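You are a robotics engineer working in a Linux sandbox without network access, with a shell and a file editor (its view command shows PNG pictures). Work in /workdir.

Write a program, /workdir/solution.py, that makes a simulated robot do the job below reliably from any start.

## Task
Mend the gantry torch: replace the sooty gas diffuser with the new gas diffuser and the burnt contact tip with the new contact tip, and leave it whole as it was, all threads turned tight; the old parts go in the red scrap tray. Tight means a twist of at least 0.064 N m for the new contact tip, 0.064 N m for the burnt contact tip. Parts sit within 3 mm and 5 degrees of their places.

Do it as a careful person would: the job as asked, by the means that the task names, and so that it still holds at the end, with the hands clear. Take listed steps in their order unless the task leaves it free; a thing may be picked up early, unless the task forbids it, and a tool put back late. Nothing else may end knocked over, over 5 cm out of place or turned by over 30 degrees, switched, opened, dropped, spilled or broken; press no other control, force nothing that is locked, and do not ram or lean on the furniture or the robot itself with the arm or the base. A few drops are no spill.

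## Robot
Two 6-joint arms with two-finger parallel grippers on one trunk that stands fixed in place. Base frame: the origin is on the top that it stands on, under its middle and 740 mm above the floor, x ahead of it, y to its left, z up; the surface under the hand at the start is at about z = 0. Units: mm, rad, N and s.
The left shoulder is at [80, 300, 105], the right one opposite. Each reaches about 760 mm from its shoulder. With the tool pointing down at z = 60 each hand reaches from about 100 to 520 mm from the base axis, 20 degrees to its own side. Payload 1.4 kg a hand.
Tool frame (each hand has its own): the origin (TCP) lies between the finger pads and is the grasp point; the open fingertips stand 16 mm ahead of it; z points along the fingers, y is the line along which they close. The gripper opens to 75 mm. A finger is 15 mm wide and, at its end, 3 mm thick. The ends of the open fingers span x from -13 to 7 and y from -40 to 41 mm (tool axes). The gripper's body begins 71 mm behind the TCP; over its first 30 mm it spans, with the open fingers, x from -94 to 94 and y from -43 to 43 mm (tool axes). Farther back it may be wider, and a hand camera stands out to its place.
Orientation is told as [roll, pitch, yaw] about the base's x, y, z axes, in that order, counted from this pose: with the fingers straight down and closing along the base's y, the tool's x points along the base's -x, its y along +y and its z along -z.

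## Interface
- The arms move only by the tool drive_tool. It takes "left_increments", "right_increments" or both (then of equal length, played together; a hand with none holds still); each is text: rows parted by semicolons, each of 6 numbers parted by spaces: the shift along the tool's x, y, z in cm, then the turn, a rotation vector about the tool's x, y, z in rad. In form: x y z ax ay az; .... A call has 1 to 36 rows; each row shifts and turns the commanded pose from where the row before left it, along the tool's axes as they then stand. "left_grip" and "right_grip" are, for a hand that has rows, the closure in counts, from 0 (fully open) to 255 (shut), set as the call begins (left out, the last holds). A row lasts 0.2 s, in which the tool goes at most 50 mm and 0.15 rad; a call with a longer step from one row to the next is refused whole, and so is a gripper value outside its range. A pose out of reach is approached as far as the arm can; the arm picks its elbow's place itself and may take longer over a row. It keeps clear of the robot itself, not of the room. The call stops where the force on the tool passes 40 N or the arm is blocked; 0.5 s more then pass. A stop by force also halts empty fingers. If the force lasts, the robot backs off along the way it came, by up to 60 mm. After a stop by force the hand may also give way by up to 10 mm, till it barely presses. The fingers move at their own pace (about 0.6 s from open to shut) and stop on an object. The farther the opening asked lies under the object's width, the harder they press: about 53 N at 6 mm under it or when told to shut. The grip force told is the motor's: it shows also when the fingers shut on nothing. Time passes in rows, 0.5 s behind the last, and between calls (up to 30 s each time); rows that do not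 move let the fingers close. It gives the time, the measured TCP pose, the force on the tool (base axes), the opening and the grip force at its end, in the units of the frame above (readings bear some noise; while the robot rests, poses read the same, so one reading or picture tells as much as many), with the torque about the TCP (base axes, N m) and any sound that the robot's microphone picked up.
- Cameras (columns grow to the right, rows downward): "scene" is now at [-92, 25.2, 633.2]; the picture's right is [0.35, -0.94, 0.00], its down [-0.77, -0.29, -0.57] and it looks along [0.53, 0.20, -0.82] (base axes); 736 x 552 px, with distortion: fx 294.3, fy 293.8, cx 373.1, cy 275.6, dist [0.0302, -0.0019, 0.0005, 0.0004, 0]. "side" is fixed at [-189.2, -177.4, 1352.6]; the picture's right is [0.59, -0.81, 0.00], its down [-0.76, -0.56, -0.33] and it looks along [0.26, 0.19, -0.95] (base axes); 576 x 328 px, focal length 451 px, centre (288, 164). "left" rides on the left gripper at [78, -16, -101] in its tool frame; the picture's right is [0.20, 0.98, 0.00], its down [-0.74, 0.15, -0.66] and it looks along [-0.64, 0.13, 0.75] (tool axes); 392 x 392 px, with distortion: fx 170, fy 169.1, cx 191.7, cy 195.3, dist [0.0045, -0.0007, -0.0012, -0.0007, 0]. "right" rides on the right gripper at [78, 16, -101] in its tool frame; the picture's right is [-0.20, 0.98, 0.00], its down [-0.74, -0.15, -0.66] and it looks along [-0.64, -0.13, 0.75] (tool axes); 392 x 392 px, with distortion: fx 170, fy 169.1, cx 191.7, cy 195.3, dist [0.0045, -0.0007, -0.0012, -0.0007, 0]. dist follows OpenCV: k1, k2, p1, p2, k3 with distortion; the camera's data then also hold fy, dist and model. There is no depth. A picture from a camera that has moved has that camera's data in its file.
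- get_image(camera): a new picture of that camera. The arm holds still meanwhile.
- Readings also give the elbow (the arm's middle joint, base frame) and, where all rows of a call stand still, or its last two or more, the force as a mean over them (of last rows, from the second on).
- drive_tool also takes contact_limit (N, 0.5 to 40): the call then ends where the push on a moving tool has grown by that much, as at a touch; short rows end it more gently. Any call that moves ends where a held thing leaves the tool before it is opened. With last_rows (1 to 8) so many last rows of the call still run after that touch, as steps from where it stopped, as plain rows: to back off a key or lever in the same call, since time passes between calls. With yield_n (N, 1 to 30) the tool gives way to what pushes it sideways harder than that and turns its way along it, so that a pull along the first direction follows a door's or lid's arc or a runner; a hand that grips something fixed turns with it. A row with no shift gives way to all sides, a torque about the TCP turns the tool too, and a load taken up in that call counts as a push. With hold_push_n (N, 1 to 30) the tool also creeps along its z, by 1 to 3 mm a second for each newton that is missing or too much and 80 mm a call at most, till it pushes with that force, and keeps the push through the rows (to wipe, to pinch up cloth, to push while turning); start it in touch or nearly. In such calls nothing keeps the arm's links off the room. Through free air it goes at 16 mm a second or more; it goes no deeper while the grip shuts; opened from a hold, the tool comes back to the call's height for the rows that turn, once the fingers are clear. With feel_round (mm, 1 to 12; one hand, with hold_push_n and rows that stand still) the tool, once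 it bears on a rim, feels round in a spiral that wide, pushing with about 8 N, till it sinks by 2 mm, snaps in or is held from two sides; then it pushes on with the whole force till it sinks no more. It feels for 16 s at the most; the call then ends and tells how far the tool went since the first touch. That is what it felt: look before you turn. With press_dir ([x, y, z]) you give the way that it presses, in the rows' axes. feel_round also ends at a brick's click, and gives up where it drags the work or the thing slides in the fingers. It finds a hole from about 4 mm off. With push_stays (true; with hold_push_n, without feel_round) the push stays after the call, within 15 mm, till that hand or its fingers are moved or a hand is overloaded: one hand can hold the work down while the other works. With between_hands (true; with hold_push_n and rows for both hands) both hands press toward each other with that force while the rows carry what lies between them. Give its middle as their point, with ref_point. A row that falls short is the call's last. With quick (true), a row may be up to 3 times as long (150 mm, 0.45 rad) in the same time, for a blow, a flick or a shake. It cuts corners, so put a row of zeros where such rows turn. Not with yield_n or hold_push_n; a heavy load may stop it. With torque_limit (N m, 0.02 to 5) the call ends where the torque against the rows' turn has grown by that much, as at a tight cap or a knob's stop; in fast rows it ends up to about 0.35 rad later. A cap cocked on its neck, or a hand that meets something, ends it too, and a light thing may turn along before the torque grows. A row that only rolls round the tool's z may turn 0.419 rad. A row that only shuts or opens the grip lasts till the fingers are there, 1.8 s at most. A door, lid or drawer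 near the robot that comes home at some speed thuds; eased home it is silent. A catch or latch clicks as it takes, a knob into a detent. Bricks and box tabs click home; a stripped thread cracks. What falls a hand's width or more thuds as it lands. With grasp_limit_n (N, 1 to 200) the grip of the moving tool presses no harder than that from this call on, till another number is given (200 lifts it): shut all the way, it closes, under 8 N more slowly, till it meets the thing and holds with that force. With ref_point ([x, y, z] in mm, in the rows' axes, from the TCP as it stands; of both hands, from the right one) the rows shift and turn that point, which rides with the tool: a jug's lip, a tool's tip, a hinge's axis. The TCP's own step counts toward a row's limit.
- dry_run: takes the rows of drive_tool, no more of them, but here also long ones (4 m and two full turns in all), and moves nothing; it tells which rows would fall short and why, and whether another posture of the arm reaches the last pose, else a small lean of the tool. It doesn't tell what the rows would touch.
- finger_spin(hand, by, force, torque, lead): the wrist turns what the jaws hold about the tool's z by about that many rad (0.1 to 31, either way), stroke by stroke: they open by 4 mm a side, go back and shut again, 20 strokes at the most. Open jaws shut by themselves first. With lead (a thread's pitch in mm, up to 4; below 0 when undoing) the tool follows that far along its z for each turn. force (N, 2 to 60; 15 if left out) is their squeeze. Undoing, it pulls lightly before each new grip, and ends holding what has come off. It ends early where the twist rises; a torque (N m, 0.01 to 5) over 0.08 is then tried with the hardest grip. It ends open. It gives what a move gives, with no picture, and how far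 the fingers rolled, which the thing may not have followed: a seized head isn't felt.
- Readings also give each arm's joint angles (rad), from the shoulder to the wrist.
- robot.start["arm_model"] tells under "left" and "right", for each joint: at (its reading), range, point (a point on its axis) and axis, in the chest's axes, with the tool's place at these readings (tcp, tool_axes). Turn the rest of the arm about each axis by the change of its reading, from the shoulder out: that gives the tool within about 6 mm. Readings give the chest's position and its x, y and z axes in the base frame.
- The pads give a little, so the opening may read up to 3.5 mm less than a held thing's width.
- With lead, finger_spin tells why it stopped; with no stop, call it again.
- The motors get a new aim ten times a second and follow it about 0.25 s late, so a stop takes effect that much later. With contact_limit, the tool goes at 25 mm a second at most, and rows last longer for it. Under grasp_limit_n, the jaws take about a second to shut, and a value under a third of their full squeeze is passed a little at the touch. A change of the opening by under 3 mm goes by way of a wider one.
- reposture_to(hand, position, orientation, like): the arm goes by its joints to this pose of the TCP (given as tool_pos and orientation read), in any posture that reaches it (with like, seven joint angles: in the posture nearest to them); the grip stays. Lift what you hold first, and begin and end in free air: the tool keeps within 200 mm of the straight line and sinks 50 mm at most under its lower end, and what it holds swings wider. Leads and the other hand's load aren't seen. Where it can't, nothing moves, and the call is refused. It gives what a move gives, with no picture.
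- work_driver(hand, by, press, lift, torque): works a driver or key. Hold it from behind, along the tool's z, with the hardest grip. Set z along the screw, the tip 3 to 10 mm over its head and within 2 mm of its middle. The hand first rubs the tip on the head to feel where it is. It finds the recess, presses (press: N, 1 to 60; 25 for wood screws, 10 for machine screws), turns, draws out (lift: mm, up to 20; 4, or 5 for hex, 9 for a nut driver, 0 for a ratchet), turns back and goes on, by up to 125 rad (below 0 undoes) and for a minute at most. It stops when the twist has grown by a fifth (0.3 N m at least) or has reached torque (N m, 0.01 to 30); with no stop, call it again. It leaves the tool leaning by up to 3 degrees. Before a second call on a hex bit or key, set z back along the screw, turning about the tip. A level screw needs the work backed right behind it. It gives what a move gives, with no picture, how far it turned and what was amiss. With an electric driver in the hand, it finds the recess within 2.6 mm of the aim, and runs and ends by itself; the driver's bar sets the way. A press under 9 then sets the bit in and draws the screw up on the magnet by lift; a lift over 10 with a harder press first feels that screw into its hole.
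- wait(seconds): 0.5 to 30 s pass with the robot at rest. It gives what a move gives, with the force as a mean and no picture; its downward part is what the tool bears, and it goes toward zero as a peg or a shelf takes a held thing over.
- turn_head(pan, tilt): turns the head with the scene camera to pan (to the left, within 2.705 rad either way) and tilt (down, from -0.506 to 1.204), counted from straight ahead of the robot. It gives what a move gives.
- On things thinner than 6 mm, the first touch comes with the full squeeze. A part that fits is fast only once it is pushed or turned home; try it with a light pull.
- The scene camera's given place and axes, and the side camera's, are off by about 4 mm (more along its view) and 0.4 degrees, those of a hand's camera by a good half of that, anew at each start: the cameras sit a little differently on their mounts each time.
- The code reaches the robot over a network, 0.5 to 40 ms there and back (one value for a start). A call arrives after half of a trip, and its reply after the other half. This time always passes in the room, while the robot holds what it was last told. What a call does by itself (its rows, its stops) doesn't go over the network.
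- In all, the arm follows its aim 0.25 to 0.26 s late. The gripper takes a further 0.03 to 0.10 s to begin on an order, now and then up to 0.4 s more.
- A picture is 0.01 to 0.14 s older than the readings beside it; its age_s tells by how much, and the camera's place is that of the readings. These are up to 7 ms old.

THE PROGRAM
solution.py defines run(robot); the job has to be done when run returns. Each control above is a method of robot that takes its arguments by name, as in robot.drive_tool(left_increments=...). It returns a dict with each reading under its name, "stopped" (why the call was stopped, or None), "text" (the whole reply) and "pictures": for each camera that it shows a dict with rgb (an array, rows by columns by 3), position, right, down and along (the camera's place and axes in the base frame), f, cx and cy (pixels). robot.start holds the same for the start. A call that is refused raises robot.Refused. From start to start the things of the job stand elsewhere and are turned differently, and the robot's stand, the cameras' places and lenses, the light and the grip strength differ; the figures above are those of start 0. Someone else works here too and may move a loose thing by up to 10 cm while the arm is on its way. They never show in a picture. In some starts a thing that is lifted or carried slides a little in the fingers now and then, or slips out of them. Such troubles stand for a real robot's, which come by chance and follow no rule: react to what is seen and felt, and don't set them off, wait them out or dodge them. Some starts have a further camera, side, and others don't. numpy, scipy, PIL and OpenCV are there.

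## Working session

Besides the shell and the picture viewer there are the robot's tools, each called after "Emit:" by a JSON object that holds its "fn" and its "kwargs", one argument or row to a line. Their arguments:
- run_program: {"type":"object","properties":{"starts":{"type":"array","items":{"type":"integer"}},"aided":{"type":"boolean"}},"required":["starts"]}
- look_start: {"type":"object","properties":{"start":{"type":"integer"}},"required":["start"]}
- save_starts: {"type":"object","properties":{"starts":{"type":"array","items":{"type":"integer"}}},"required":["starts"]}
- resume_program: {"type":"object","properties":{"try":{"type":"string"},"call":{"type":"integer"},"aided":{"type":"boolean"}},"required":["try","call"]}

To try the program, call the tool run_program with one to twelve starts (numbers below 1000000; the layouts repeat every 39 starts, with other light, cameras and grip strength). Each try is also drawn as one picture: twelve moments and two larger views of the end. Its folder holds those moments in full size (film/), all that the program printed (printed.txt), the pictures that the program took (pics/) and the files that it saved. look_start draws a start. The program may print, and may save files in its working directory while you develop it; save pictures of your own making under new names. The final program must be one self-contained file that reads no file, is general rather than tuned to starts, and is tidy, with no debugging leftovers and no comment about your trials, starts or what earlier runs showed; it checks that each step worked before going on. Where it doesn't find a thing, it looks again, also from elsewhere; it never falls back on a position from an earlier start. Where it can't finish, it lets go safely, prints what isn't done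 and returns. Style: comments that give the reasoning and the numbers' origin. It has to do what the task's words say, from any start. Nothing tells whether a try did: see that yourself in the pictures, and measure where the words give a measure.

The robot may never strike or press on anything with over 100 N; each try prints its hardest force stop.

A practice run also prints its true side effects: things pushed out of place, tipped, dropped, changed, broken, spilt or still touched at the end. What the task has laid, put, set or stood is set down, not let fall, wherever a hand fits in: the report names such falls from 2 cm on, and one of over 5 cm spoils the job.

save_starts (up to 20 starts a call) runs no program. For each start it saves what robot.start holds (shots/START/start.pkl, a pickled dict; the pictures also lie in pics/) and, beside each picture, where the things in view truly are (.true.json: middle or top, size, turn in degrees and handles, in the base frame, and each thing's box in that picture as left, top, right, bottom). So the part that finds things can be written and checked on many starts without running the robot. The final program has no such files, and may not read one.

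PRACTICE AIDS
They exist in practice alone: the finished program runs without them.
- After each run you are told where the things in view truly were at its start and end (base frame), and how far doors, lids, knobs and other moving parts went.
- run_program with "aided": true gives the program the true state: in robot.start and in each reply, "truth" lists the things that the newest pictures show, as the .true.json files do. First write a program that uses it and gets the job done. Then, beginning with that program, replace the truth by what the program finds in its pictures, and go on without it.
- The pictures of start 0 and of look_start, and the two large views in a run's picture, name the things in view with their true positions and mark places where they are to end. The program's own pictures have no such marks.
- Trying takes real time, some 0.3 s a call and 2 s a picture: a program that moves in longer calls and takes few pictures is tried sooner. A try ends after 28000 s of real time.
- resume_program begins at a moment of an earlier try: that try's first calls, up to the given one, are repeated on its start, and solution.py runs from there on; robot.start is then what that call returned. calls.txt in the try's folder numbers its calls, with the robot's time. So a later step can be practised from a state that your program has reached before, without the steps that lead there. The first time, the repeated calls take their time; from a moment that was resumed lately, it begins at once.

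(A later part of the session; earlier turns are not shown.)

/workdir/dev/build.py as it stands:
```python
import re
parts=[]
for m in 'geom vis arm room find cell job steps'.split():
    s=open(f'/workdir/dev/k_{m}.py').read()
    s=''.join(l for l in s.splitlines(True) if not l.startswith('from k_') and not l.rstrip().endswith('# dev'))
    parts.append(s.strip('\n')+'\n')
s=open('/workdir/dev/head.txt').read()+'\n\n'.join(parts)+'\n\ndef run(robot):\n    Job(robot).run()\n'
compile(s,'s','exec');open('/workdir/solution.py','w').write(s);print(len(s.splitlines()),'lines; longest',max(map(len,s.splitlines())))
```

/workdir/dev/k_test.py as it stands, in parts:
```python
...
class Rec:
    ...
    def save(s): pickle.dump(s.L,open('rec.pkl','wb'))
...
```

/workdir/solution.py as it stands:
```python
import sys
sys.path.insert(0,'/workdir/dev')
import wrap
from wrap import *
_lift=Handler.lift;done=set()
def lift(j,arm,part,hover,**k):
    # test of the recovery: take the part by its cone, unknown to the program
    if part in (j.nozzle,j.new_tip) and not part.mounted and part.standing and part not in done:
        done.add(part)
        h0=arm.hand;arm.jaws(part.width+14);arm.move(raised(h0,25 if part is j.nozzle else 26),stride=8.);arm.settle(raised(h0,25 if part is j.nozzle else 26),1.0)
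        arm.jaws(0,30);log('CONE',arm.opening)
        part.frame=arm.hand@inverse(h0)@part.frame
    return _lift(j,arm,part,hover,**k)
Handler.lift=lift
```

Emit:
{"fn": "run_program", "kwargs": {
  "starts": [880,886,824,803,846,858,818,852,892,907,870,812],
  "aided": true
}}

```text
start 880: the program ran to its end; ended at 1185 s after 571 calls; force stops 0; side effects: none; picture: runs/080_start880/film.png
truly, at the start (base frame, mm): new gas diffuser middle [152.0, -9.0, 10.0], turned 5.0 degrees; new contact tip middle [116.0, -100.0, 23.0], turned -72.0 degrees; long copper nozzle middle [280.0, 60.0, 103.0], turned -90.0 degrees; scrap top [270.0, 360.0, 4.0], turned -90.0 degrees; red scrap tray middle [270.0, 360.0, 16.0], turned -90.0 degrees; leaflet middle [530.0, 123.0, 133.0], turned -103.0 degrees
truly, at the end (base frame, mm): new contact tip middle [280.0, 60.0, 117.0], turned -103.0 degrees; long copper nozzle middle [281.0, 59.0, 104.0], turned -141.0 degrees; sooty gas diffuser middle [267.0, 333.0, 14.0], turned 15.0 degrees; burnt contact tip middle [265.0, 392.0, 27.0], turned 15.0 degrees; scrap top [270.0, 360.0, 4.0], turned -90.0 degrees; red scrap tray middle [270.0, 360.0, 16.0], turned -90.0 degrees; leaflet middle [530.0, 123.0, 133.0], turned -103.0 degrees
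Trouble in the step 'screw the new contact tip in tight': the new contact tip is not in the fingers
Trouble in the step 'put the nozzle back on': the nozzle is not in the fingers
The torch is mended.
calls 571 pics 56 time 1184.7 cpu 24

start 886: the program ran to its end; ended at 1104 s after 529 calls; force stops 0; side effects: none; picture: runs/080_start886/film.png
truly, at the start (base frame, mm): new gas diffuser middle [212.0, -221.0, 10.0], turned 74.0 degrees; new contact tip middle [151.0, -186.0, 23.0], turned -91.0 degrees; long copper nozzle middle [280.0, -140.0, 103.0], turned -90.0 degrees; scrap top [270.0, 160.0, 4.0], turned -90.0 degrees; red scrap tray middle [270.0, 160.0, 16.0], turned -90.0 degrees; leaflet middle [509.0, -9.0, 133.0], turned -88.0 degrees
truly, at the end (base frame, mm): new gas diffuser middle [280.0, -140.0, 89.0], turned 120.0 degrees; new contact tip middle [280.0, -140.0, 117.0], turned -67.0 degrees; long copper nozzle middle [281.0, -139.0, 104.0], turned 90.0 degrees; sooty gas diffuser middle [276.0, 190.0, 14.0], turned -29.0 degrees; burnt contact tip middle [278.0, 133.0, 27.0], turned 0.0 degrees; scrap top [275.0, 163.0, 4.0], turned -90.0 degrees; red scrap tray middle [275.0, 163.0, 16.0], turned -90.0 degrees
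Trouble in the step 'screw the new contact tip in tight': the new contact tip is not in the fingers
Trouble in the step 'put the nozzle back on': the nozzle is not in the fingers
Trouble in the step 'put the nozzle back on': the right arm stopped: stopped in row 34 (right hand): the held thing left the tool; the commanded pose is now the measured one
The torch is mended.
calls 529 pics 55 time 1103.3 cpu 24

start 824: the program ran to its end; ended at 1307 s after 638 calls; force stops 0; side effects: none; picture: runs/080_start824/film.png
truly, at the start (base frame, mm): new gas diffuser middle [109.0, -81.0, 10.0], turned 78.0 degrees; new contact tip middle [139.0, -212.0, 23.0], turned 144.0 degrees; long copper nozzle middle [180.0, -140.0, 103.0], turned -90.0 degrees; burnt contact tip middle [180.0, -140.0, 117.0], turned -90.0 degrees; scrap top [170.0, 160.0, 4.0], turned -90.0 degrees; leaflet middle [417.0, -142.0, 133.0], turned -88.0 degrees; red scrap tray middle [170.0, 160.0, 16.0], turned -90.0 degrees
truly, at the end (base frame, mm): new gas diffuser middle [180.0, -140.0, 89.0], turned 64.0 degrees; new contact tip middle [180.0, -140.0, 117.0], turned -156.0 degrees; long copper nozzle middle [180.0, -140.0, 103.0], turned -90.0 degrees; sooty gas diffuser middle [168.0, 191.0, 14.0], turned -19.0 degrees; burnt contact tip middle [170.0, 131.0, 27.0], turned -105.0 degrees; scrap top [170.0, 160.0, 4.0], turned -90.0 degrees; red scrap tray middle [170.0, 160.0, 16.0], turned -90.0 degrees; leaflet middle [417.0, -142.0, 133.0], turned -88.0 degrees
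Trouble in the step 'screw the new contact tip in tight': the new contact tip is not in the fingers
Trouble in the step 'put the nozzle back on': the nozzle is not in the fingers
The torch is mended.
calls 638 pics 59 time 1306.8 cpu 27

start 803: the program ran to its end; ended at 1094 s after 508 calls; force stops 0; side effects: none; picture: runs/080_start803/film.png
truly, at the start (base frame, mm): new gas diffuser middle [120.0, 7.0, 10.0], turned 32.0 degrees; new contact tip middle [142.0, -194.0, 23.0], turned 112.0 degrees; long copper nozzle middle [230.0, 110.0, 103.0], turned -90.0 degrees; scrap top [220.0, 410.0, 4.0], turned -90.0 degrees; red scrap tray middle [220.0, 410.0, 16.0], turned -90.0 degrees; leaflet middle [433.0, 112.0, 133.0], turned -92.0 degrees
truly, at the end (base frame, mm): new gas diffuser middle [230.0, 110.0, 89.0], turned 31.0 degrees; new contact tip middle [230.0, 110.0, 117.0], turned 87.0 degrees; long copper nozzle middle [230.0, 110.0, 103.0], turned -90.0 degrees; sooty gas diffuser middle [220.0, 381.0, 14.0], turned 18.0 degrees; burnt contact tip middle [216.0, 441.0, 27.0], turned 48.0 degrees; scrap top [220.0, 410.0, 4.0], turned -90.0 degrees; red scrap tray middle [220.0, 410.0, 16.0], turned -90.0 degrees; leaflet middle [433.0, 112.0, 133.0], turned -92.0 degrees
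Trouble in the step 'screw the new contact tip in tight': the new contact tip is not in the fingers
Trouble in the step 'put the nozzle back on': the nozzle is not in the fingers
The torch is mended.
calls 508 pics 56 time 1093.2 cpu 26

start 846: the program ran to its end; ended at 1085 s after 520 calls; force stops 0; side effects: none; picture: runs/080_start846/film.png
truly, at the start (base frame, mm): new gas diffuser middle [357.0, -194.0, 10.0], turned 85.0 degrees; new contact tip middle [238.0, -217.0, 23.0], turned -18.0 degrees; long copper nozzle middle [280.0, -40.0, 103.0], turned -90.0 degrees; scrap top [270.0, 260.0, 4.0], turned -90.0 degrees; red scrap tray middle [270.0, 260.0, 16.0], turned -90.0 degrees; leaflet middle [507.0, 95.0, 133.0], turned -100.0 degrees
truly, at the end (base frame, mm): new gas diffuser middle [280.0, -40.0, 89.0], turned 94.0 degrees; long copper nozzle middle [280.0, -40.0, 103.0], turned -93.0 degrees; sooty gas diffuser middle [274.0, 293.0, 14.0], turned -32.0 degrees; burnt contact tip middle [272.0, 233.0, 27.0], turned 0.0 degrees; scrap top [272.0, 259.0, 4.0], turned -90.0 degrees; red scrap tray middle [272.0, 259.0, 16.0], turned -90.0 degrees; leaflet middle [507.0, 95.0, 133.0], turned -100.0 degrees
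Trouble in the step 'screw the new contact tip in tight': the new contact tip is not in the fingers
Trouble in the step 'put the nozzle back on': the nozzle is not in the fingers
The torch is mended.
calls 520 pics 58 time 1084.7 cpu 25

start 858: the program ran to its end; ended at 1106 s after 529 calls; force stops 0; side effects: none; picture: runs/080_start858/film.png
truly, at the start (base frame, mm): new gas diffuser middle [242.0, -202.0, 10.0], turned 155.0 degrees; new contact tip middle [310.0, -40.0, 23.0], turned -57.0 degrees; long copper nozzle middle [280.0, 60.0, 103.0], turned -90.0 degrees; scrap top [270.0, 360.0, 4.0], turned -90.0 degrees; red scrap tray middle [270.0, 360.0, 16.0], turned -90.0 degrees; leaflet middle [486.0, 87.0, 133.0], turned -86.0 degrees
truly, at the end (base frame, mm): new gas diffuser middle [280.0, 60.0, 89.0], turned -160.0 degrees; new contact tip middle [280.0, 60.0, 117.0], turned -63.0 degrees; long copper nozzle middle [280.0, 61.0, 103.0], turned -89.0 degrees; sooty gas diffuser middle [273.0, 332.0, 14.0], turned 0.0 degrees; burnt contact tip middle [274.0, 390.0, 27.0], turned 30.0 degrees; scrap top [270.0, 360.0, 4.0], turned -90.0 degrees; red scrap tray middle [270.0, 360.0, 16.0], turned -90.0 degrees; leaflet middle [486.0, 87.0, 133.0], turned -86.0 degrees
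Trouble in the step 'screw the new contact tip in tight': the new contact tip is not in the fingers
Trouble in the step 'put the nozzle back on': the nozzle is not in the fingers
The torch is mended.
calls 529 pics 56 time 1105.5 cpu 24

start 818: the program ran to its end; ended at 1137 s after 533 calls; force stops 0; side effects: none; picture: runs/080_start818/film.png
truly, at the start (base frame, mm): new gas diffuser middle [64.0, 69.0, 10.0], turned -158.0 degrees; new contact tip middle [108.0, 24.0, 23.0], turned 23.0 degrees; long copper nozzle middle [230.0, 60.0, 103.0], turned -90.0 degrees; burnt contact tip middle [230.0, 60.0, 117.0], turned -90.0 degrees; scrap top [220.0, 360.0, 4.0], turned -90.0 degrees; leaflet middle [439.0, 231.0, 133.0], turned -78.0 degrees; red scrap tray middle [220.0, 360.0, 16.0], turned -90.0 degrees
truly, at the end (base frame, mm): new gas diffuser middle [230.0, 60.0, 89.0], turned -83.0 degrees; new contact tip middle [230.0, 60.0, 117.0], turned 29.0 degrees; long copper nozzle middle [229.0, 60.0, 103.0], turned -133.0 degrees; sooty gas diffuser middle [216.0, 336.0, 14.0], turned 29.0 degrees; burnt contact tip middle [215.0, 393.0, 27.0], turned 85.0 degrees; scrap top [220.0, 360.0, 4.0], turned -90.0 degrees; red scrap tray middle [220.0, 360.0, 16.0], turned -90.0 degrees; leaflet middle [439.0, 231.0, 133.0], turned -78.0 degrees
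Trouble in the step 'screw the new contact tip in tight': the new contact tip is not in the fingers
Trouble in the step 'put the nozzle back on': the nozzle is not in the fingers
The torch is mended.
calls 533 pics 56 time 1136.2 cpu 28

start 852: the program ran to its end; ended at 1142 s after 535 calls; force stops 0; side effects: none; picture: runs/080_start852/film.png
truly, at the start (base frame, mm): new gas diffuser middle [118.0, -148.0, 10.0], turned -20.0 degrees; new contact tip middle [31.0, -119.0, 23.0], turned -138.0 degrees; long copper nozzle middle [180.0, -40.0, 103.0], turned -90.0 degrees; burnt contact tip middle [180.0, -40.0, 117.0], turned -90.0 degrees; scrap top [170.0, 260.0, 4.0], turned -90.0 degrees; leaflet middle [377.0, 46.0, 133.0], turned -90.0 degrees; red scrap tray middle [170.0, 260.0, 16.0], turned -90.0 degrees
truly, at the end (base frame, mm): new gas diffuser middle [180.0, -40.0, 89.0], turned 10.0 degrees; new contact tip middle [180.0, -40.0, 117.0], turned -153.0 degrees; long copper nozzle middle [180.0, -40.0, 103.0], turned -151.0 degrees; sooty gas diffuser middle [173.0, 294.0, 14.0], turned 31.0 degrees; burnt contact tip middle [173.0, 233.0, 27.0], turned 1.0 degrees; scrap top [170.0, 262.0, 4.0], turned -90.0 degrees; red scrap tray middle [170.0, 262.0, 16.0], turned -90.0 degrees; leaflet middle [377.0, 46.0, 133.0], turned -90.0 degrees
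Trouble in the step 'screw the new contact tip in tight': the new contact tip is not in the fingers
Trouble in the step 'put the nozzle back on': the nozzle is not in the fingers
The torch is mended.
calls 535 pics 55 time 1141.5 cpu 31

start 892: the program ran to its end; ended at 1319 s after 657 calls; force stops 0; side effects: none; picture: runs/080_start892/film.png
truly, at the start (base frame, mm): new gas diffuser middle [328.0, -175.0, 10.0], turned -65.0 degrees; new contact tip middle [352.0, 18.0, 23.0], turned -160.0 degrees; long copper nozzle middle [280.0, -40.0, 103.0], turned -90.0 degrees; scrap top [270.0, 260.0, 4.0], turned -90.0 degrees; red scrap tray middle [270.0, 260.0, 16.0], turned -90.0 degrees; leaflet middle [517.0, -22.0, 133.0], turned -77.0 degrees
truly, at the end (base frame, mm): new gas diffuser middle [280.0, -40.0, 89.0], turned -52.0 degrees; new contact tip middle [280.0, -40.0, 117.0], turned 177.0 degrees; long copper nozzle middle [279.0, -40.0, 103.0], turned -90.0 degrees; sooty gas diffuser middle [278.0, 294.0, 14.0], turned -77.0 degrees; burnt contact tip middle [274.0, 231.0, 27.0], turned -15.0 degrees; scrap top [270.0, 260.0, 4.0], turned -90.0 degrees; red scrap tray middle [270.0, 260.0, 16.0], turned -90.0 degrees
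Trouble in the step 'screw the new contact tip in tight': the new contact tip is not in the fingers
Trouble in the step 'put the nozzle back on': the nozzle is not in the fingers
The torch is mended.
calls 657 pics 59 time 1318.3 cpu 25

start 907: the program ran to its end; ended at 1277 s after 632 calls; force stops 0; side effects: none; picture: runs/080_start907/film.png
truly, at the start (base frame, mm): new gas diffuser middle [346.0, 76.0, 10.0], turned 73.0 degrees; new contact tip middle [256.0, -132.0, 23.0], turned 15.0 degrees; long copper nozzle middle [280.0, -40.0, 103.0], turned -90.0 degrees; scrap top [270.0, 260.0, 4.0], turned -90.0 degrees; red scrap tray middle [270.0, 260.0, 16.0], turned -90.0 degrees; leaflet middle [520.0, 88.0, 133.0], turned -93.0 degrees
truly, at the end (base frame, mm): new gas diffuser middle [280.0, -40.0, 89.0], turned 60.0 degrees; new contact tip middle [280.0, -40.0, 117.0], turned 29.0 degrees; long copper nozzle middle [281.0, -39.0, 103.0], turned -88.0 degrees; sooty gas diffuser middle [270.0, 290.0, 14.0], turned -104.0 degrees; burnt contact tip middle [266.0, 230.0, 27.0], turned -16.0 degrees; scrap top [270.0, 260.0, 4.0], turned -90.0 degrees; red scrap tray middle [270.0, 260.0, 16.0], turned -90.0 degrees
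Trouble in the step 'screw the new contact tip in tight': the new contact tip is not in the fingers
Trouble in the step 'put the nozzle back on': the nozzle is not in the fingers
The torch is mended.
calls 632 pics 59 time 1276.4 cpu 24

start 870: the program ran to its end; ended at 1207 s after 570 calls; force stops 0; side effects: none; picture: runs/080_start870/film.png
truly, at the start (base frame, mm): new gas diffuser middle [91.0, -148.0, 10.0], turned 175.0 degrees; new contact tip middle [176.0, -408.0, 23.0], turned 4.0 degrees; long copper nozzle middle [230.0, -140.0, 103.0], turned -90.0 degrees; burnt contact tip middle [230.0, -140.0, 117.0], turned -90.0 degrees; scrap top [220.0, 160.0, 4.0], turned -90.0 degrees; leaflet middle [459.0, -160.0, 133.0], turned -85.0 degrees; red scrap tray middle [220.0, 160.0, 16.0], turned -90.0 degrees
truly, at the end (base frame, mm): new gas diffuser middle [230.0, -140.0, 89.0], turned 85.0 degrees; new contact tip middle [230.0, -140.0, 117.0], turned 50.0 degrees; long copper nozzle middle [229.0, -141.0, 104.0], turned -91.0 degrees; sooty gas diffuser middle [223.0, 190.0, 14.0], turned -90.0 degrees; burnt contact tip middle [223.0, 131.0, 27.0], turned -105.0 degrees; scrap top [220.0, 160.0, 4.0], turned -90.0 degrees; red scrap tray middle [220.0, 160.0, 16.0], turned -90.0 degrees; leaflet middle [459.0, -160.0, 133.0], turned -85.0 degrees
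Trouble in the step 'screw the new contact tip in tight': the new contact tip is not in the fingers
Trouble in the step 'put the nozzle back on': the nozzle is not in the fingers
The torch is mended.
calls 570 pics 68 time 1206.1 cpu 30

start 812: the program ran to its end; ended at 1226 s after 600 calls; force stops 0; side effects: none; picture: runs/080_start812/film.png
truly, at the start (base frame, mm): new gas diffuser middle [236.0, -255.0, 10.0], turned 18.0 degrees; new contact tip middle [175.0, -7.0, 23.0], turned -3.0 degrees; long copper nozzle middle [280.0, -40.0, 103.0], turned -90.0 degrees; scrap top [270.0, 260.0, 4.0], turned -90.0 degrees; red scrap tray middle [270.0, 260.0, 16.0], turned -90.0 degrees; leaflet middle [495.0, 74.0, 133.0], turned -103.0 degrees
truly, at the end (base frame, mm): new gas diffuser middle [280.0, -40.0, 89.0], turned 2.0 degrees; new contact tip middle [280.0, -40.0, 117.0], turned -16.0 degrees; long copper nozzle middle [280.0, -40.0, 103.0], turned -90.0 degrees; sooty gas diffuser middle [268.0, 293.0, 14.0], turned -94.0 degrees; burnt contact tip middle [268.0, 234.0, 27.0], turned -16.0 degrees; scrap top [270.0, 260.0, 4.0], turned -90.0 degrees; red scrap tray middle [270.0, 260.0, 16.0], turned -90.0 degrees
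Trouble in the step 'screw the new contact tip in tight': the new contact tip is not in the fingers
Trouble in the step 'put the nozzle back on': the nozzle is not in the fingers
The torch is mended.
calls 600 pics 59 time 1225.8 cpu 25
```

```bash
cd /workdir/dev && python3 build.py && cp ../solution.py solution_v7.py && wc -l ../solution.py && grep -n -i -E "truth|pickle|open\(|debug|start [0-9]|run [0-9]|aided|import " ../solution.py | head -40; python3 -c "import ast;ast.parse(open('/workdir/solution.py').read())"; diff solution_v6.py solution_v7.py
```

```text
2300 lines; longest 126
2300 ../solution.py
10:import copy
11:from collections import namedtuple
12:from contextlib import suppress
13:from itertools import islice, product
15:import cv2
16:import numpy as np
17:from scipy.linalg import block_diag
18:from scipy.ndimage import map_coordinates
19:from scipy.spatial.transform import Rotation
493a494
>         self.dangles = False  # whether that part has slid till it hangs by its narrow end
649c650
<         self.command = self.link
---
>         self.command, self.rest_lead = self.link, np.zeros(6)
709,710c710,719
<         """The pads give by up to 3.5 mm; across its corners a tip is 1.7 mm wider."""
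<         return -3.5 < self.opening - part.width < 2.5
---
>         """At these forces the pads give by under 2 mm; across its corners a tip is 1.7 mm wider."""
>         least = 2 * part.profile[-1][1] if self.dangles else part.width
>         return least - 2.5 < self.opening < part.width + 2.5
> 
>     def note_slide(self):
>         """The fingertips may have caught a sliding load by its cone; the opening tells where."""
>         (low, wide), (high, narrow) = self.load.profile[-2:]
>         caught_at = np.interp(self.opening / 2, [narrow, wide], [high, low])
>         self.held = self.held @ pose((carry(inverse(self.held), FINGER_OUTLINE[3])[2] - caught_at) * UP)
>         self.dangles = True
714c723
<         closure = np.clip(round(255 * (1 - opening / FULL_OPENING)), 0, 255)
---
>         closure, self.dangles = np.clip(round(255 * (1 - opening / FULL_OPENING)), 0, 255), False
994a1004
>         self.fit = 0.0  # how well its outline matched when it was last seen
1059c1069
<             self.frame, self.votes = best[1:]
---
>             self.fit, self.frame, self.votes = best
1444a1455,1458
>                     # Over many rows the command drifts; that shows as a miss beyond friction's.
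>                     if abs(arm.link - path[-1]).max() > 0.035:
>                         arm.get_in_step()
>                         arm.follow(path[-1:])
1737c1751
<         view = self.look(arm)
---
>         view, first = self.look(arm), copy.copy(part)
1739a1754,1755
>         if part.fit < first.fit and part.frame[:3, 2] @ first.frame[:3, 2] < -0.9:
>             part.frame, part.votes = first.frame, first.votes  # the poorer view has mistaken its ends
1869c1885,1887
<                 top = (222 if arm.load is self.nozzle else 175) if over_torch else 95
---
>                 top = 175 if over_torch else 95
>                 if over_torch and arm.load is self.nozzle:  # its foot must clear the tip's end, at 139
>                     top = 160 + hand[2, 3] - (hand @ arm.held)[2, 3]
2225a2244,2246
>                 arm.in_step = False  # at a joint's end, the robot may have cut the command short untold
>             # What is let go this low stays on the bench, or strung on the torch.
>             borne = arm.hand[2, 3] < self.nozzle.length + near_torch * HOLDER_TOP
2227,2228c2248,2251
<                 arm.load = None
<             if arm.squeezes and not arm.load and (near_torch or arm.hand[2, 3] < self.nozzle.length):
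---
>                 arm.note_slide()
>                 if borne or not arm.holds(arm.load):
>                     arm.load = None
>             if arm.squeezes and not arm.load and borne:
```

Emit:
{"fn": "run_program", "kwargs": {
  "starts": [1001,1004,1007,1010,1013,1016,1019,1022,1025,1028,1031,1034]
}}

```text
start 1001: the program ran to its end; ended at 996 s after 475 calls; force stops 0; side effects: none; picture: runs/081_start1001/film.png
truly, at the start (base frame, mm): new gas diffuser middle [250.0, -188.0, 10.0], turned 108.0 degrees; new contact tip middle [345.0, -128.0, 23.0], turned 40.0 degrees; long copper nozzle middle [280.0, -40.0, 103.0], turned -90.0 degrees; burnt contact tip middle [280.0, -40.0, 117.0], turned -90.0 degrees; scrap top [270.0, 260.0, 4.0], turned -90.0 degrees; red scrap tray middle [270.0, 260.0, 16.0], turned -90.0 degrees; leaflet middle [519.0, -14.0, 133.0], turned -95.0 degrees
truly, at the end (base frame, mm): new gas diffuser middle [280.0, -40.0, 89.0], turned 153.0 degrees; new contact tip middle [280.0, -40.0, 117.0], turned 49.0 degrees; long copper nozzle middle [280.0, -40.0, 103.0], turned -91.0 degrees; sooty gas diffuser middle [274.0, 291.0, 14.0], turned -75.0 degrees; burnt contact tip middle [273.0, 231.0, 27.0], turned 12.0 degrees; scrap top [272.0, 260.0, 4.0], turned -90.0 degrees; red scrap tray middle [272.0, 260.0, 16.0], turned -90.0 degrees
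The torch is mended.

start 1004: the program ran to its end; ended at 981 s after 472 calls; force stops 0; side effects: none; picture: runs/081_start1004/film.png
truly, at the start (base frame, mm): new gas diffuser middle [206.0, 3.0, 10.0], turned 163.0 degrees; new contact tip middle [172.0, 68.0, 23.0], turned -157.0 degrees; long copper nozzle middle [280.0, 60.0, 103.0], turned -90.0 degrees; burnt contact tip middle [280.0, 60.0, 117.0], turned -90.0 degrees; scrap top [270.0, 360.0, 4.0], turned -90.0 degrees; red scrap tray middle [270.0, 360.0, 16.0], turned -90.0 degrees; leaflet middle [494.0, 117.0, 133.0], turned -108.0 degrees
truly, at the end (base frame, mm): new gas diffuser middle [280.0, 60.0, 89.0], turned -180.0 degrees; new contact tip middle [280.0, 60.0, 117.0], turned -173.0 degrees; long copper nozzle middle [280.0, 60.0, 103.0], turned -90.0 degrees; sooty gas diffuser middle [270.0, 360.0, 14.0], turned 16.0 degrees; burnt contact tip middle [275.0, 399.0, 10.0], turned -15.0 degrees; scrap top [270.0, 361.0, 4.0], turned -90.0 degrees; red scrap tray middle [270.0, 361.0, 16.0], turned -90.0 degrees; leaflet middle [494.0, 117.0, 133.0], turned -108.0 degrees
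The torch is mended.

start 1007: the program ran to its end; ended at 1118 s after 560 calls; force stops 0; side effects: none; picture: runs/081_start1007/film.png
truly, at the start (base frame, mm): new gas diffuser middle [236.0, -255.0, 10.0], turned 18.0 degrees; new contact tip middle [175.0, -7.0, 23.0], turned -3.0 degrees; long copper nozzle middle [280.0, -40.0, 103.0], turned -90.0 degrees; burnt contact tip middle [280.0, -40.0, 117.0], turned -90.0 degrees; scrap top [270.0, 260.0, 4.0], turned -90.0 degrees; red scrap tray middle [270.0, 260.0, 16.0], turned -90.0 degrees; leaflet middle [495.0, 74.0, 133.0], turned -103.0 degrees
truly, at the end (base frame, mm): new gas diffuser middle [280.0, -40.0, 89.0], turned -12.0 degrees; new contact tip middle [280.0, -40.0, 117.0], turned -29.0 degrees; long copper nozzle middle [280.0, -41.0, 103.0], turned -89.0 degrees; sooty gas diffuser middle [272.0, 290.0, 14.0], turned -91.0 degrees; burnt contact tip middle [271.0, 232.0, 27.0], turned 0.0 degrees; scrap top [272.0, 259.0, 4.0], turned -90.0 degrees; red scrap tray middle [272.0, 259.0, 16.0], turned -90.0 degrees
The torch is mended.

start 1010: the program ran to its end; ended at 1042 s after 504 calls; force stops 0; side effects: none; picture: runs/081_start1010/film.png
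truly, at the start (base frame, mm): new gas diffuser middle [293.0, -234.0, 10.0], turned -131.0 degrees; new contact tip middle [261.0, -144.0, 31.0], turned -171.0 degrees; long copper nozzle middle [280.0, -140.0, 103.0], turned -90.0 degrees; burnt contact tip middle [280.0, -140.0, 117.0], turned -90.0 degrees; scrap top [270.0, 160.0, 4.0], turned -90.0 degrees; red scrap tray middle [270.0, 160.0, 16.0], turned -90.0 degrees; leaflet middle [515.0, -10.0, 133.0], turned -81.0 degrees
truly, at the end (base frame, mm): new gas diffuser middle [280.0, -140.0, 89.0], turned -115.0 degrees; new contact tip middle [280.0, -140.0, 117.0], turned -137.0 degrees; long copper nozzle middle [280.0, -140.0, 103.0], turned -88.0 degrees; sooty gas diffuser middle [271.0, 159.0, 14.0], turned -60.0 degrees; burnt contact tip middle [268.0, 125.0, 27.0], turned -1.0 degrees; scrap top [270.0, 160.0, 4.0], turned -90.0 degrees; red scrap tray middle [270.0, 160.0, 16.0], turned -90.0 degrees
The torch is mended.

start 1013: the program ran to its end; ended at 1013 s after 466 calls; force stops 0; side effects: none; picture: runs/081_start1013/film.png
truly, at the start (base frame, mm): new gas diffuser middle [64.0, 69.0, 10.0], turned -158.0 degrees; new contact tip middle [108.0, 24.0, 23.0], turned 23.0 degrees; long copper nozzle middle [230.0, 60.0, 103.0], turned -90.0 degrees; burnt contact tip middle [230.0, 60.0, 117.0], turned -90.0 degrees; scrap top [220.0, 360.0, 4.0], turned -90.0 degrees; leaflet middle [439.0, 231.0, 133.0], turned -78.0 degrees; red scrap tray middle [220.0, 360.0, 16.0], turned -90.0 degrees
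truly, at the end (base frame, mm): new gas diffuser middle [230.0, 60.0, 89.0], turned -81.0 degrees; new contact tip middle [230.0, 60.0, 117.0], turned 54.0 degrees; long copper nozzle middle [230.0, 60.0, 103.0], turned -90.0 degrees; sooty gas diffuser middle [223.0, 333.0, 14.0], turned 26.0 degrees; burnt contact tip middle [223.0, 393.0, 27.0], turned 56.0 degrees; scrap top [220.0, 360.0, 4.0], turned -90.0 degrees; red scrap tray middle [220.0, 360.0, 16.0], turned -90.0 degrees; leaflet middle [439.0, 231.0, 133.0], turned -78.0 degrees
Trouble in the step 'take the nozzle off': the left arm stopped: stopped in row 12 (left hand): the held thing left the tool; the commanded pose is now the measured one
The torch is mended.

start 1016: the program ran to its end; ended at 1083 s after 515 calls; force stops 0; side effects: none; picture: runs/081_start1016/film.png
truly, at the start (base frame, mm): new gas diffuser middle [110.0, -150.0, 10.0], turned 92.0 degrees; new contact tip middle [316.0, -35.0, 31.0], turned 5.0 degrees; long copper nozzle middle [280.0, -40.0, 103.0], turned -90.0 degrees; burnt contact tip middle [280.0, -40.0, 117.0], turned -90.0 degrees; scrap top [270.0, 260.0, 4.0], turned -90.0 degrees; red scrap tray middle [270.0, 260.0, 16.0], turned -90.0 degrees; leaflet middle [491.0, 82.0, 133.0], turned -96.0 degrees
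truly, at the end (base frame, mm): new gas diffuser middle [280.0, -40.0, 89.0], turned 108.0 degrees; new contact tip middle [280.0, -40.0, 117.0], turned 70.0 degrees; long copper nozzle middle [280.0, -40.0, 103.0], turned -91.0 degrees; sooty gas diffuser middle [276.0, 289.0, 14.0], turned -40.0 degrees; burnt contact tip middle [275.0, 231.0, 27.0], turned 7.0 degrees; scrap top [276.0, 258.0, 4.0], turned -90.0 degrees; red scrap tray middle [276.0, 258.0, 16.0], turned -90.0 degrees; leaflet middle [491.0, 82.0, 133.0], turned -96.0 degrees
The torch is mended.

start 1019: the program ran to its end; ended at 1190 s after 586 calls; force stops 0; side effects: none; picture: runs/081_start1019/film.png
truly, at the start (base frame, mm): new gas diffuser middle [109.0, -81.0, 10.0], turned 78.0 degrees; new contact tip middle [139.0, -212.0, 23.0], turned 144.0 degrees; long copper nozzle middle [180.0, -140.0, 103.0], turned -90.0 degrees; scrap top [170.0, 160.0, 4.0], turned -90.0 degrees; leaflet middle [417.0, -142.0, 133.0], turned -88.0 degrees; red scrap tray middle [170.0, 160.0, 16.0], turned -90.0 degrees
truly, at the end (base frame, mm): new gas diffuser middle [180.0, -140.0, 89.0], turned 46.0 degrees; new contact tip middle [180.0, -140.0, 117.0], turned -156.0 degrees; long copper nozzle middle [180.0, -140.0, 103.0], turned -90.0 degrees; sooty gas diffuser middle [172.0, 192.0, 14.0], turned -18.0 degrees; burnt contact tip middle [175.0, 132.0, 27.0], turned -106.0 degrees; scrap top [170.0, 160.0, 4.0], turned -90.0 degrees; red scrap tray middle [170.0, 160.0, 16.0], turned -90.0 degrees; leaflet middle [417.0, -142.0, 133.0], turned -88.0 degrees
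The torch is mended.

start 1022: the program ran to its end; ended at 1264 s after 624 calls; force stops 0; side effects: none; picture: runs/081_start1022/film.png
truly, at the start (base frame, mm): new gas diffuser middle [223.0, -197.0, 10.0], turned 116.0 degrees; new contact tip middle [354.0, -201.0, 6.0], turned 83.0 degrees; long copper nozzle middle [280.0, 10.0, 103.0], turned -90.0 degrees; scrap top [270.0, 310.0, 4.0], turned -90.0 degrees; red scrap tray middle [270.0, 310.0, 16.0], turned -90.0 degrees; leaflet middle [497.0, 66.0, 133.0], turned -78.0 degrees
truly, at the end (base frame, mm): new gas diffuser middle [280.0, 10.0, 89.0], turned 150.0 degrees; new contact tip middle [280.0, 10.0, 117.0], turned 122.0 degrees; long copper nozzle middle [280.0, 10.0, 103.0], turned -90.0 degrees; sooty gas diffuser middle [274.0, 283.0, 14.0], turned -30.0 degrees; burnt contact tip middle [271.0, 342.0, 27.0], turned 30.0 degrees; scrap top [272.0, 310.0, 4.0], turned -90.0 degrees; red scrap tray middle [272.0, 310.0, 16.0], turned -90.0 degrees
The torch is mended.

start 1025: the program ran to its end; ended at 1009 s after 481 calls; force stops 0; side effects: none; picture: runs/081_start1025/film.png
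truly, at the start (base frame, mm): new gas diffuser middle [147.0, 128.0, 10.0], turned 130.0 degrees; new contact tip middle [188.0, 23.0, 31.0], turned 29.0 degrees; long copper nozzle middle [230.0, 60.0, 103.0], turned -90.0 degrees; scrap top [220.0, 360.0, 4.0], turned -90.0 degrees; red scrap tray middle [220.0, 360.0, 16.0], turned -90.0 degrees; leaflet middle [433.0, 59.0, 133.0], turned -79.0 degrees
truly, at the end (base frame, mm): new gas diffuser middle [230.0, 60.0, 89.0], turned 115.0 degrees; new contact tip middle [230.0, 60.0, 117.0], turned 66.0 degrees; long copper nozzle middle [230.0, 60.0, 103.0], turned -90.0 degrees; sooty gas diffuser middle [221.0, 334.0, 14.0], turned 29.0 degrees; burnt contact tip middle [218.0, 391.0, 27.0], turned 83.0 degrees; scrap top [220.0, 360.0, 4.0], turned -90.0 degrees; red scrap tray middle [220.0, 360.0, 16.0], turned -90.0 degrees; leaflet middle [433.0, 59.0, 133.0], turned -79.0 degrees
The torch is mended.

start 1028: the program ran to its end; ended at 959 s after 456 calls; force stops 0; side effects: none; picture: runs/081_start1028/film.png
truly, at the start (base frame, mm): new gas diffuser middle [251.0, -267.0, 10.0], turned -85.0 degrees; new contact tip middle [126.0, -146.0, 23.0], turned 2.0 degrees; long copper nozzle middle [280.0, -40.0, 103.0], turned -90.0 degrees; scrap top [270.0, 260.0, 4.0], turned -90.0 degrees; red scrap tray middle [270.0, 260.0, 16.0], turned -90.0 degrees; leaflet middle [494.0, -65.0, 133.0], turned -105.0 degrees
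truly, at the end (base frame, mm): new gas diffuser middle [280.0, -40.0, 89.0], turned -101.0 degrees; long copper nozzle middle [279.0, -40.0, 103.0], turned -91.0 degrees; sooty gas diffuser middle [273.0, 231.0, 14.0], turned -28.0 degrees; burnt contact tip middle [267.0, 290.0, 27.0], turned 38.0 degrees; scrap top [270.0, 260.0, 4.0], turned -90.0 degrees; red scrap tray middle [270.0, 260.0, 16.0], turned -90.0 degrees; leaflet middle [494.0, -65.0, 133.0], turned -105.0 degrees
The torch is mended.

start 1031: the program ran to its end; ended at 995 s after 461 calls; force stops 0; side effects: none; picture: runs/081_start1031/film.png
truly, at the start (base frame, mm): new gas diffuser middle [246.0, -266.0, 10.0], turned 17.0 degrees; new contact tip middle [245.0, -183.0, 23.0], turned -164.0 degrees; long copper nozzle middle [280.0, -90.0, 103.0], turned -90.0 degrees; scrap top [270.0, 210.0, 4.0], turned -90.0 degrees; red scrap tray middle [270.0, 210.0, 16.0], turned -90.0 degrees; leaflet middle [460.0, 33.0, 133.0], turned -94.0 degrees
truly, at the end (base frame, mm): new gas diffuser middle [280.0, -90.0, 89.0], turned 1.0 degrees; long copper nozzle middle [280.0, -90.0, 103.0], turned -90.0 degrees; sooty gas diffuser middle [274.0, 240.0, 14.0], turned -30.0 degrees; burnt contact tip middle [273.0, 178.0, 27.0], turned -106.0 degrees; scrap top [271.0, 213.0, 4.0], turned -90.0 degrees; red scrap tray middle [271.0, 213.0, 16.0], turned -90.0 degrees
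The torch is mended.

start 1034: the program ran to its end; ended at 946 s after 454 calls; force stops 0; side effects: none; picture: runs/081_start1034/film.png
truly, at the start (base frame, mm): new gas diffuser middle [260.0, -217.0, 10.0], turned 142.0 degrees; new contact tip middle [366.0, -35.0, 23.0], turned 51.0 degrees; long copper nozzle middle [280.0, -140.0, 103.0], turned -90.0 degrees; scrap top [270.0, 160.0, 4.0], turned -90.0 degrees; red scrap tray middle [270.0, 160.0, 16.0], turned -90.0 degrees; leaflet middle [507.0, -99.0, 133.0], turned -87.0 degrees
truly, at the end (base frame, mm): new gas diffuser middle [280.0, -140.0, 89.0], turned 156.0 degrees; new contact tip middle [280.0, -140.0, 117.0], turned 6.0 degrees; long copper nozzle middle [280.0, -140.0, 103.0], turned -89.0 degrees; sooty gas diffuser middle [270.0, 159.0, 14.0], turned -45.0 degrees; burnt contact tip middle [273.0, 129.0, 27.0], turned -1.0 degrees; scrap top [270.0, 160.0, 4.0], turned -90.0 degrees; red scrap tray middle [270.0, 160.0, 16.0], turned -90.0 degrees; leaflet middle [507.0, -99.0, 133.0], turned -87.0 degrees
The torch is mended.
```

View /workdir/runs/081_start1028/film.png

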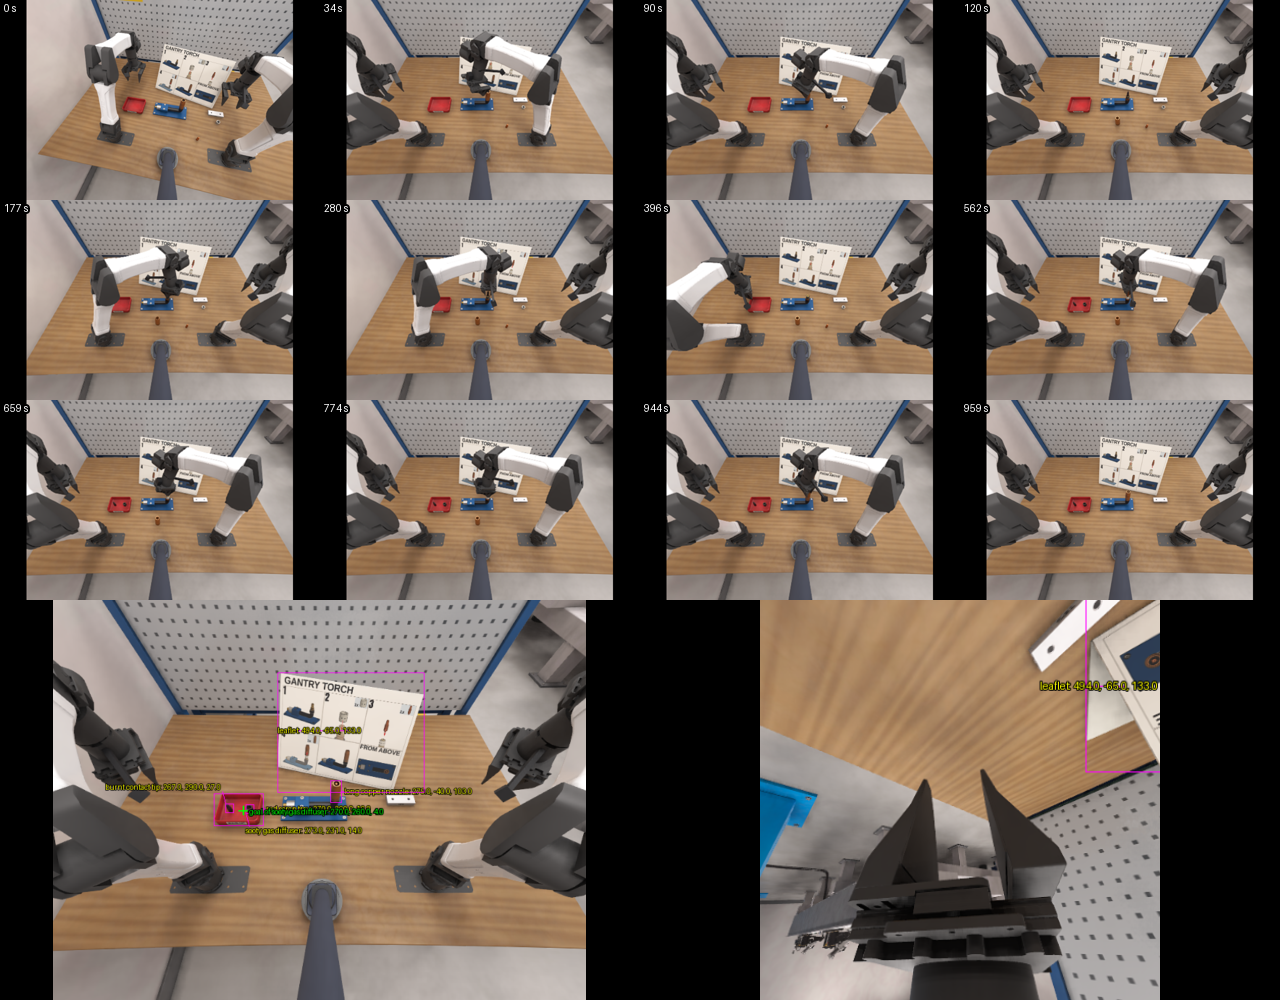

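View /workdir/runs/081_start1013/film.png

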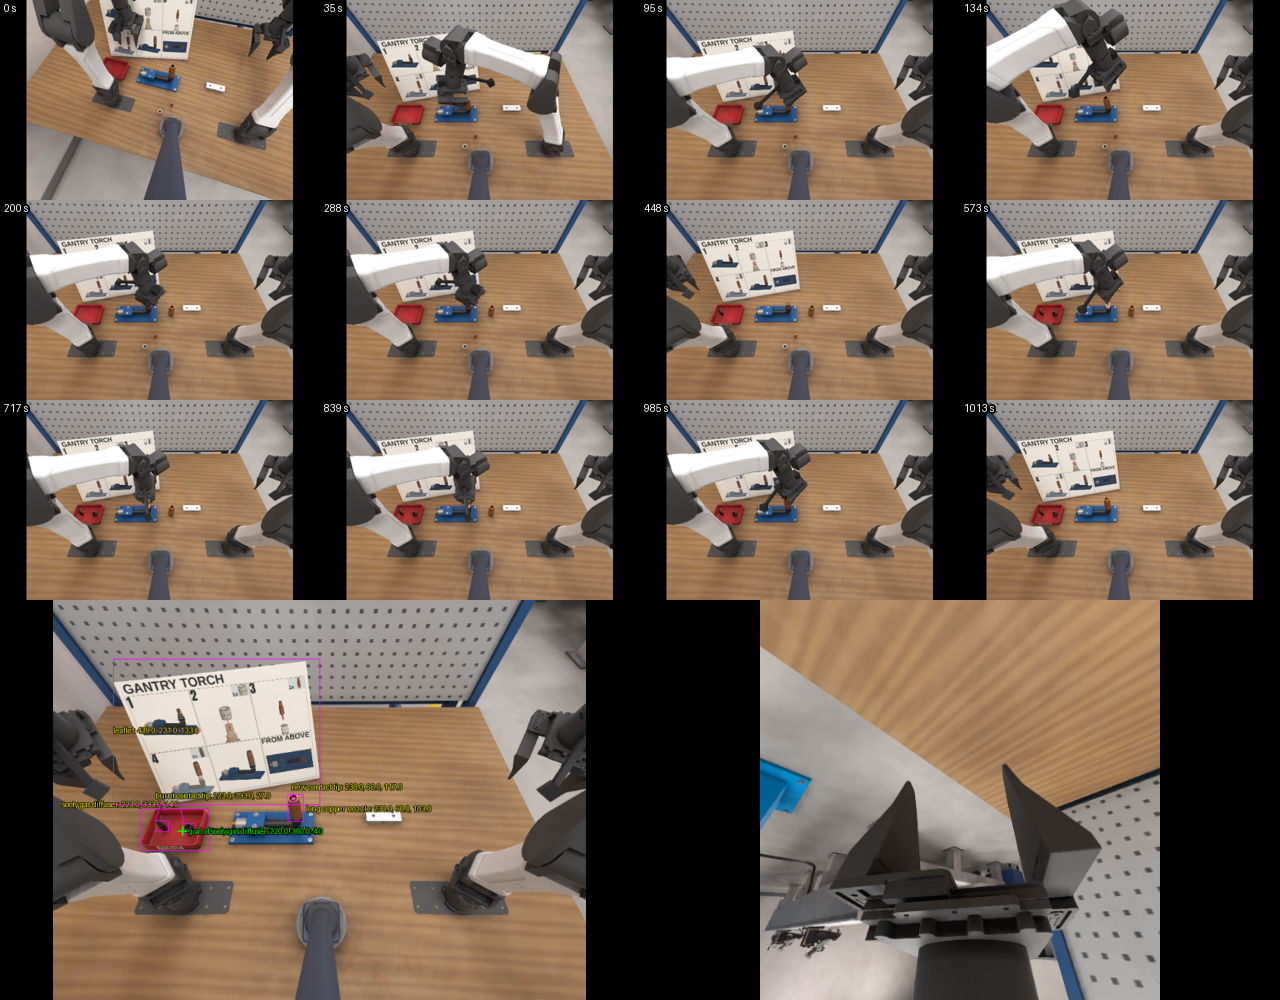

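```bash
cd /workdir/runs; for s in 1028 1031; do ls 081_start$s/pics | grep png | tail -22 | tr '\n' ' '; echo; done
```

```text
259_right.png 261_right.png 272_right.png 276_scene.png 280_right.png 282_right.png 293_right.png 295_right.png 321_right.png 352_right.png 380_right.png 417_right.png 441_right.png 444_scene.png 449_right.png 451_right.png 460_right.png 462_right.png 488_right.png 502_right.png 505_scene.png 506_scene.png 
241_right.png 243_right.png 257_right.png 261_scene.png 265_right.png 267_right.png 278_right.png 280_right.png 300_right.png 334_right.png 362_right.png 399_right.png 446_right.png 449_scene.png 454_right.png 456_right.png 466_right.png 468_right.png 494_right.png 507_right.png 510_scene.png 511_scene.png 
```

```bash
cd /workdir/runs; python3 -c "
from PIL import Image
rows=[('081_start1028',['441_right','488_right','502_right']),('081_start1031',['446_right','494_right','507_right'])]
W=Image.new('RGB',(3*480,2*480))
for j,(d,ns) in enumerate(rows):
    for i,n in enumerate(ns):
        im=Image.open(f'{d}/pics/{n}.png').convert('RGB').crop((76,76,316,316)).resize((480,480),Image.LANCZOS)
        W.paste(im,(i*480,j*480))
W.save('/workdir/pics/chk81.png')
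"
```

```text
(no output)
```

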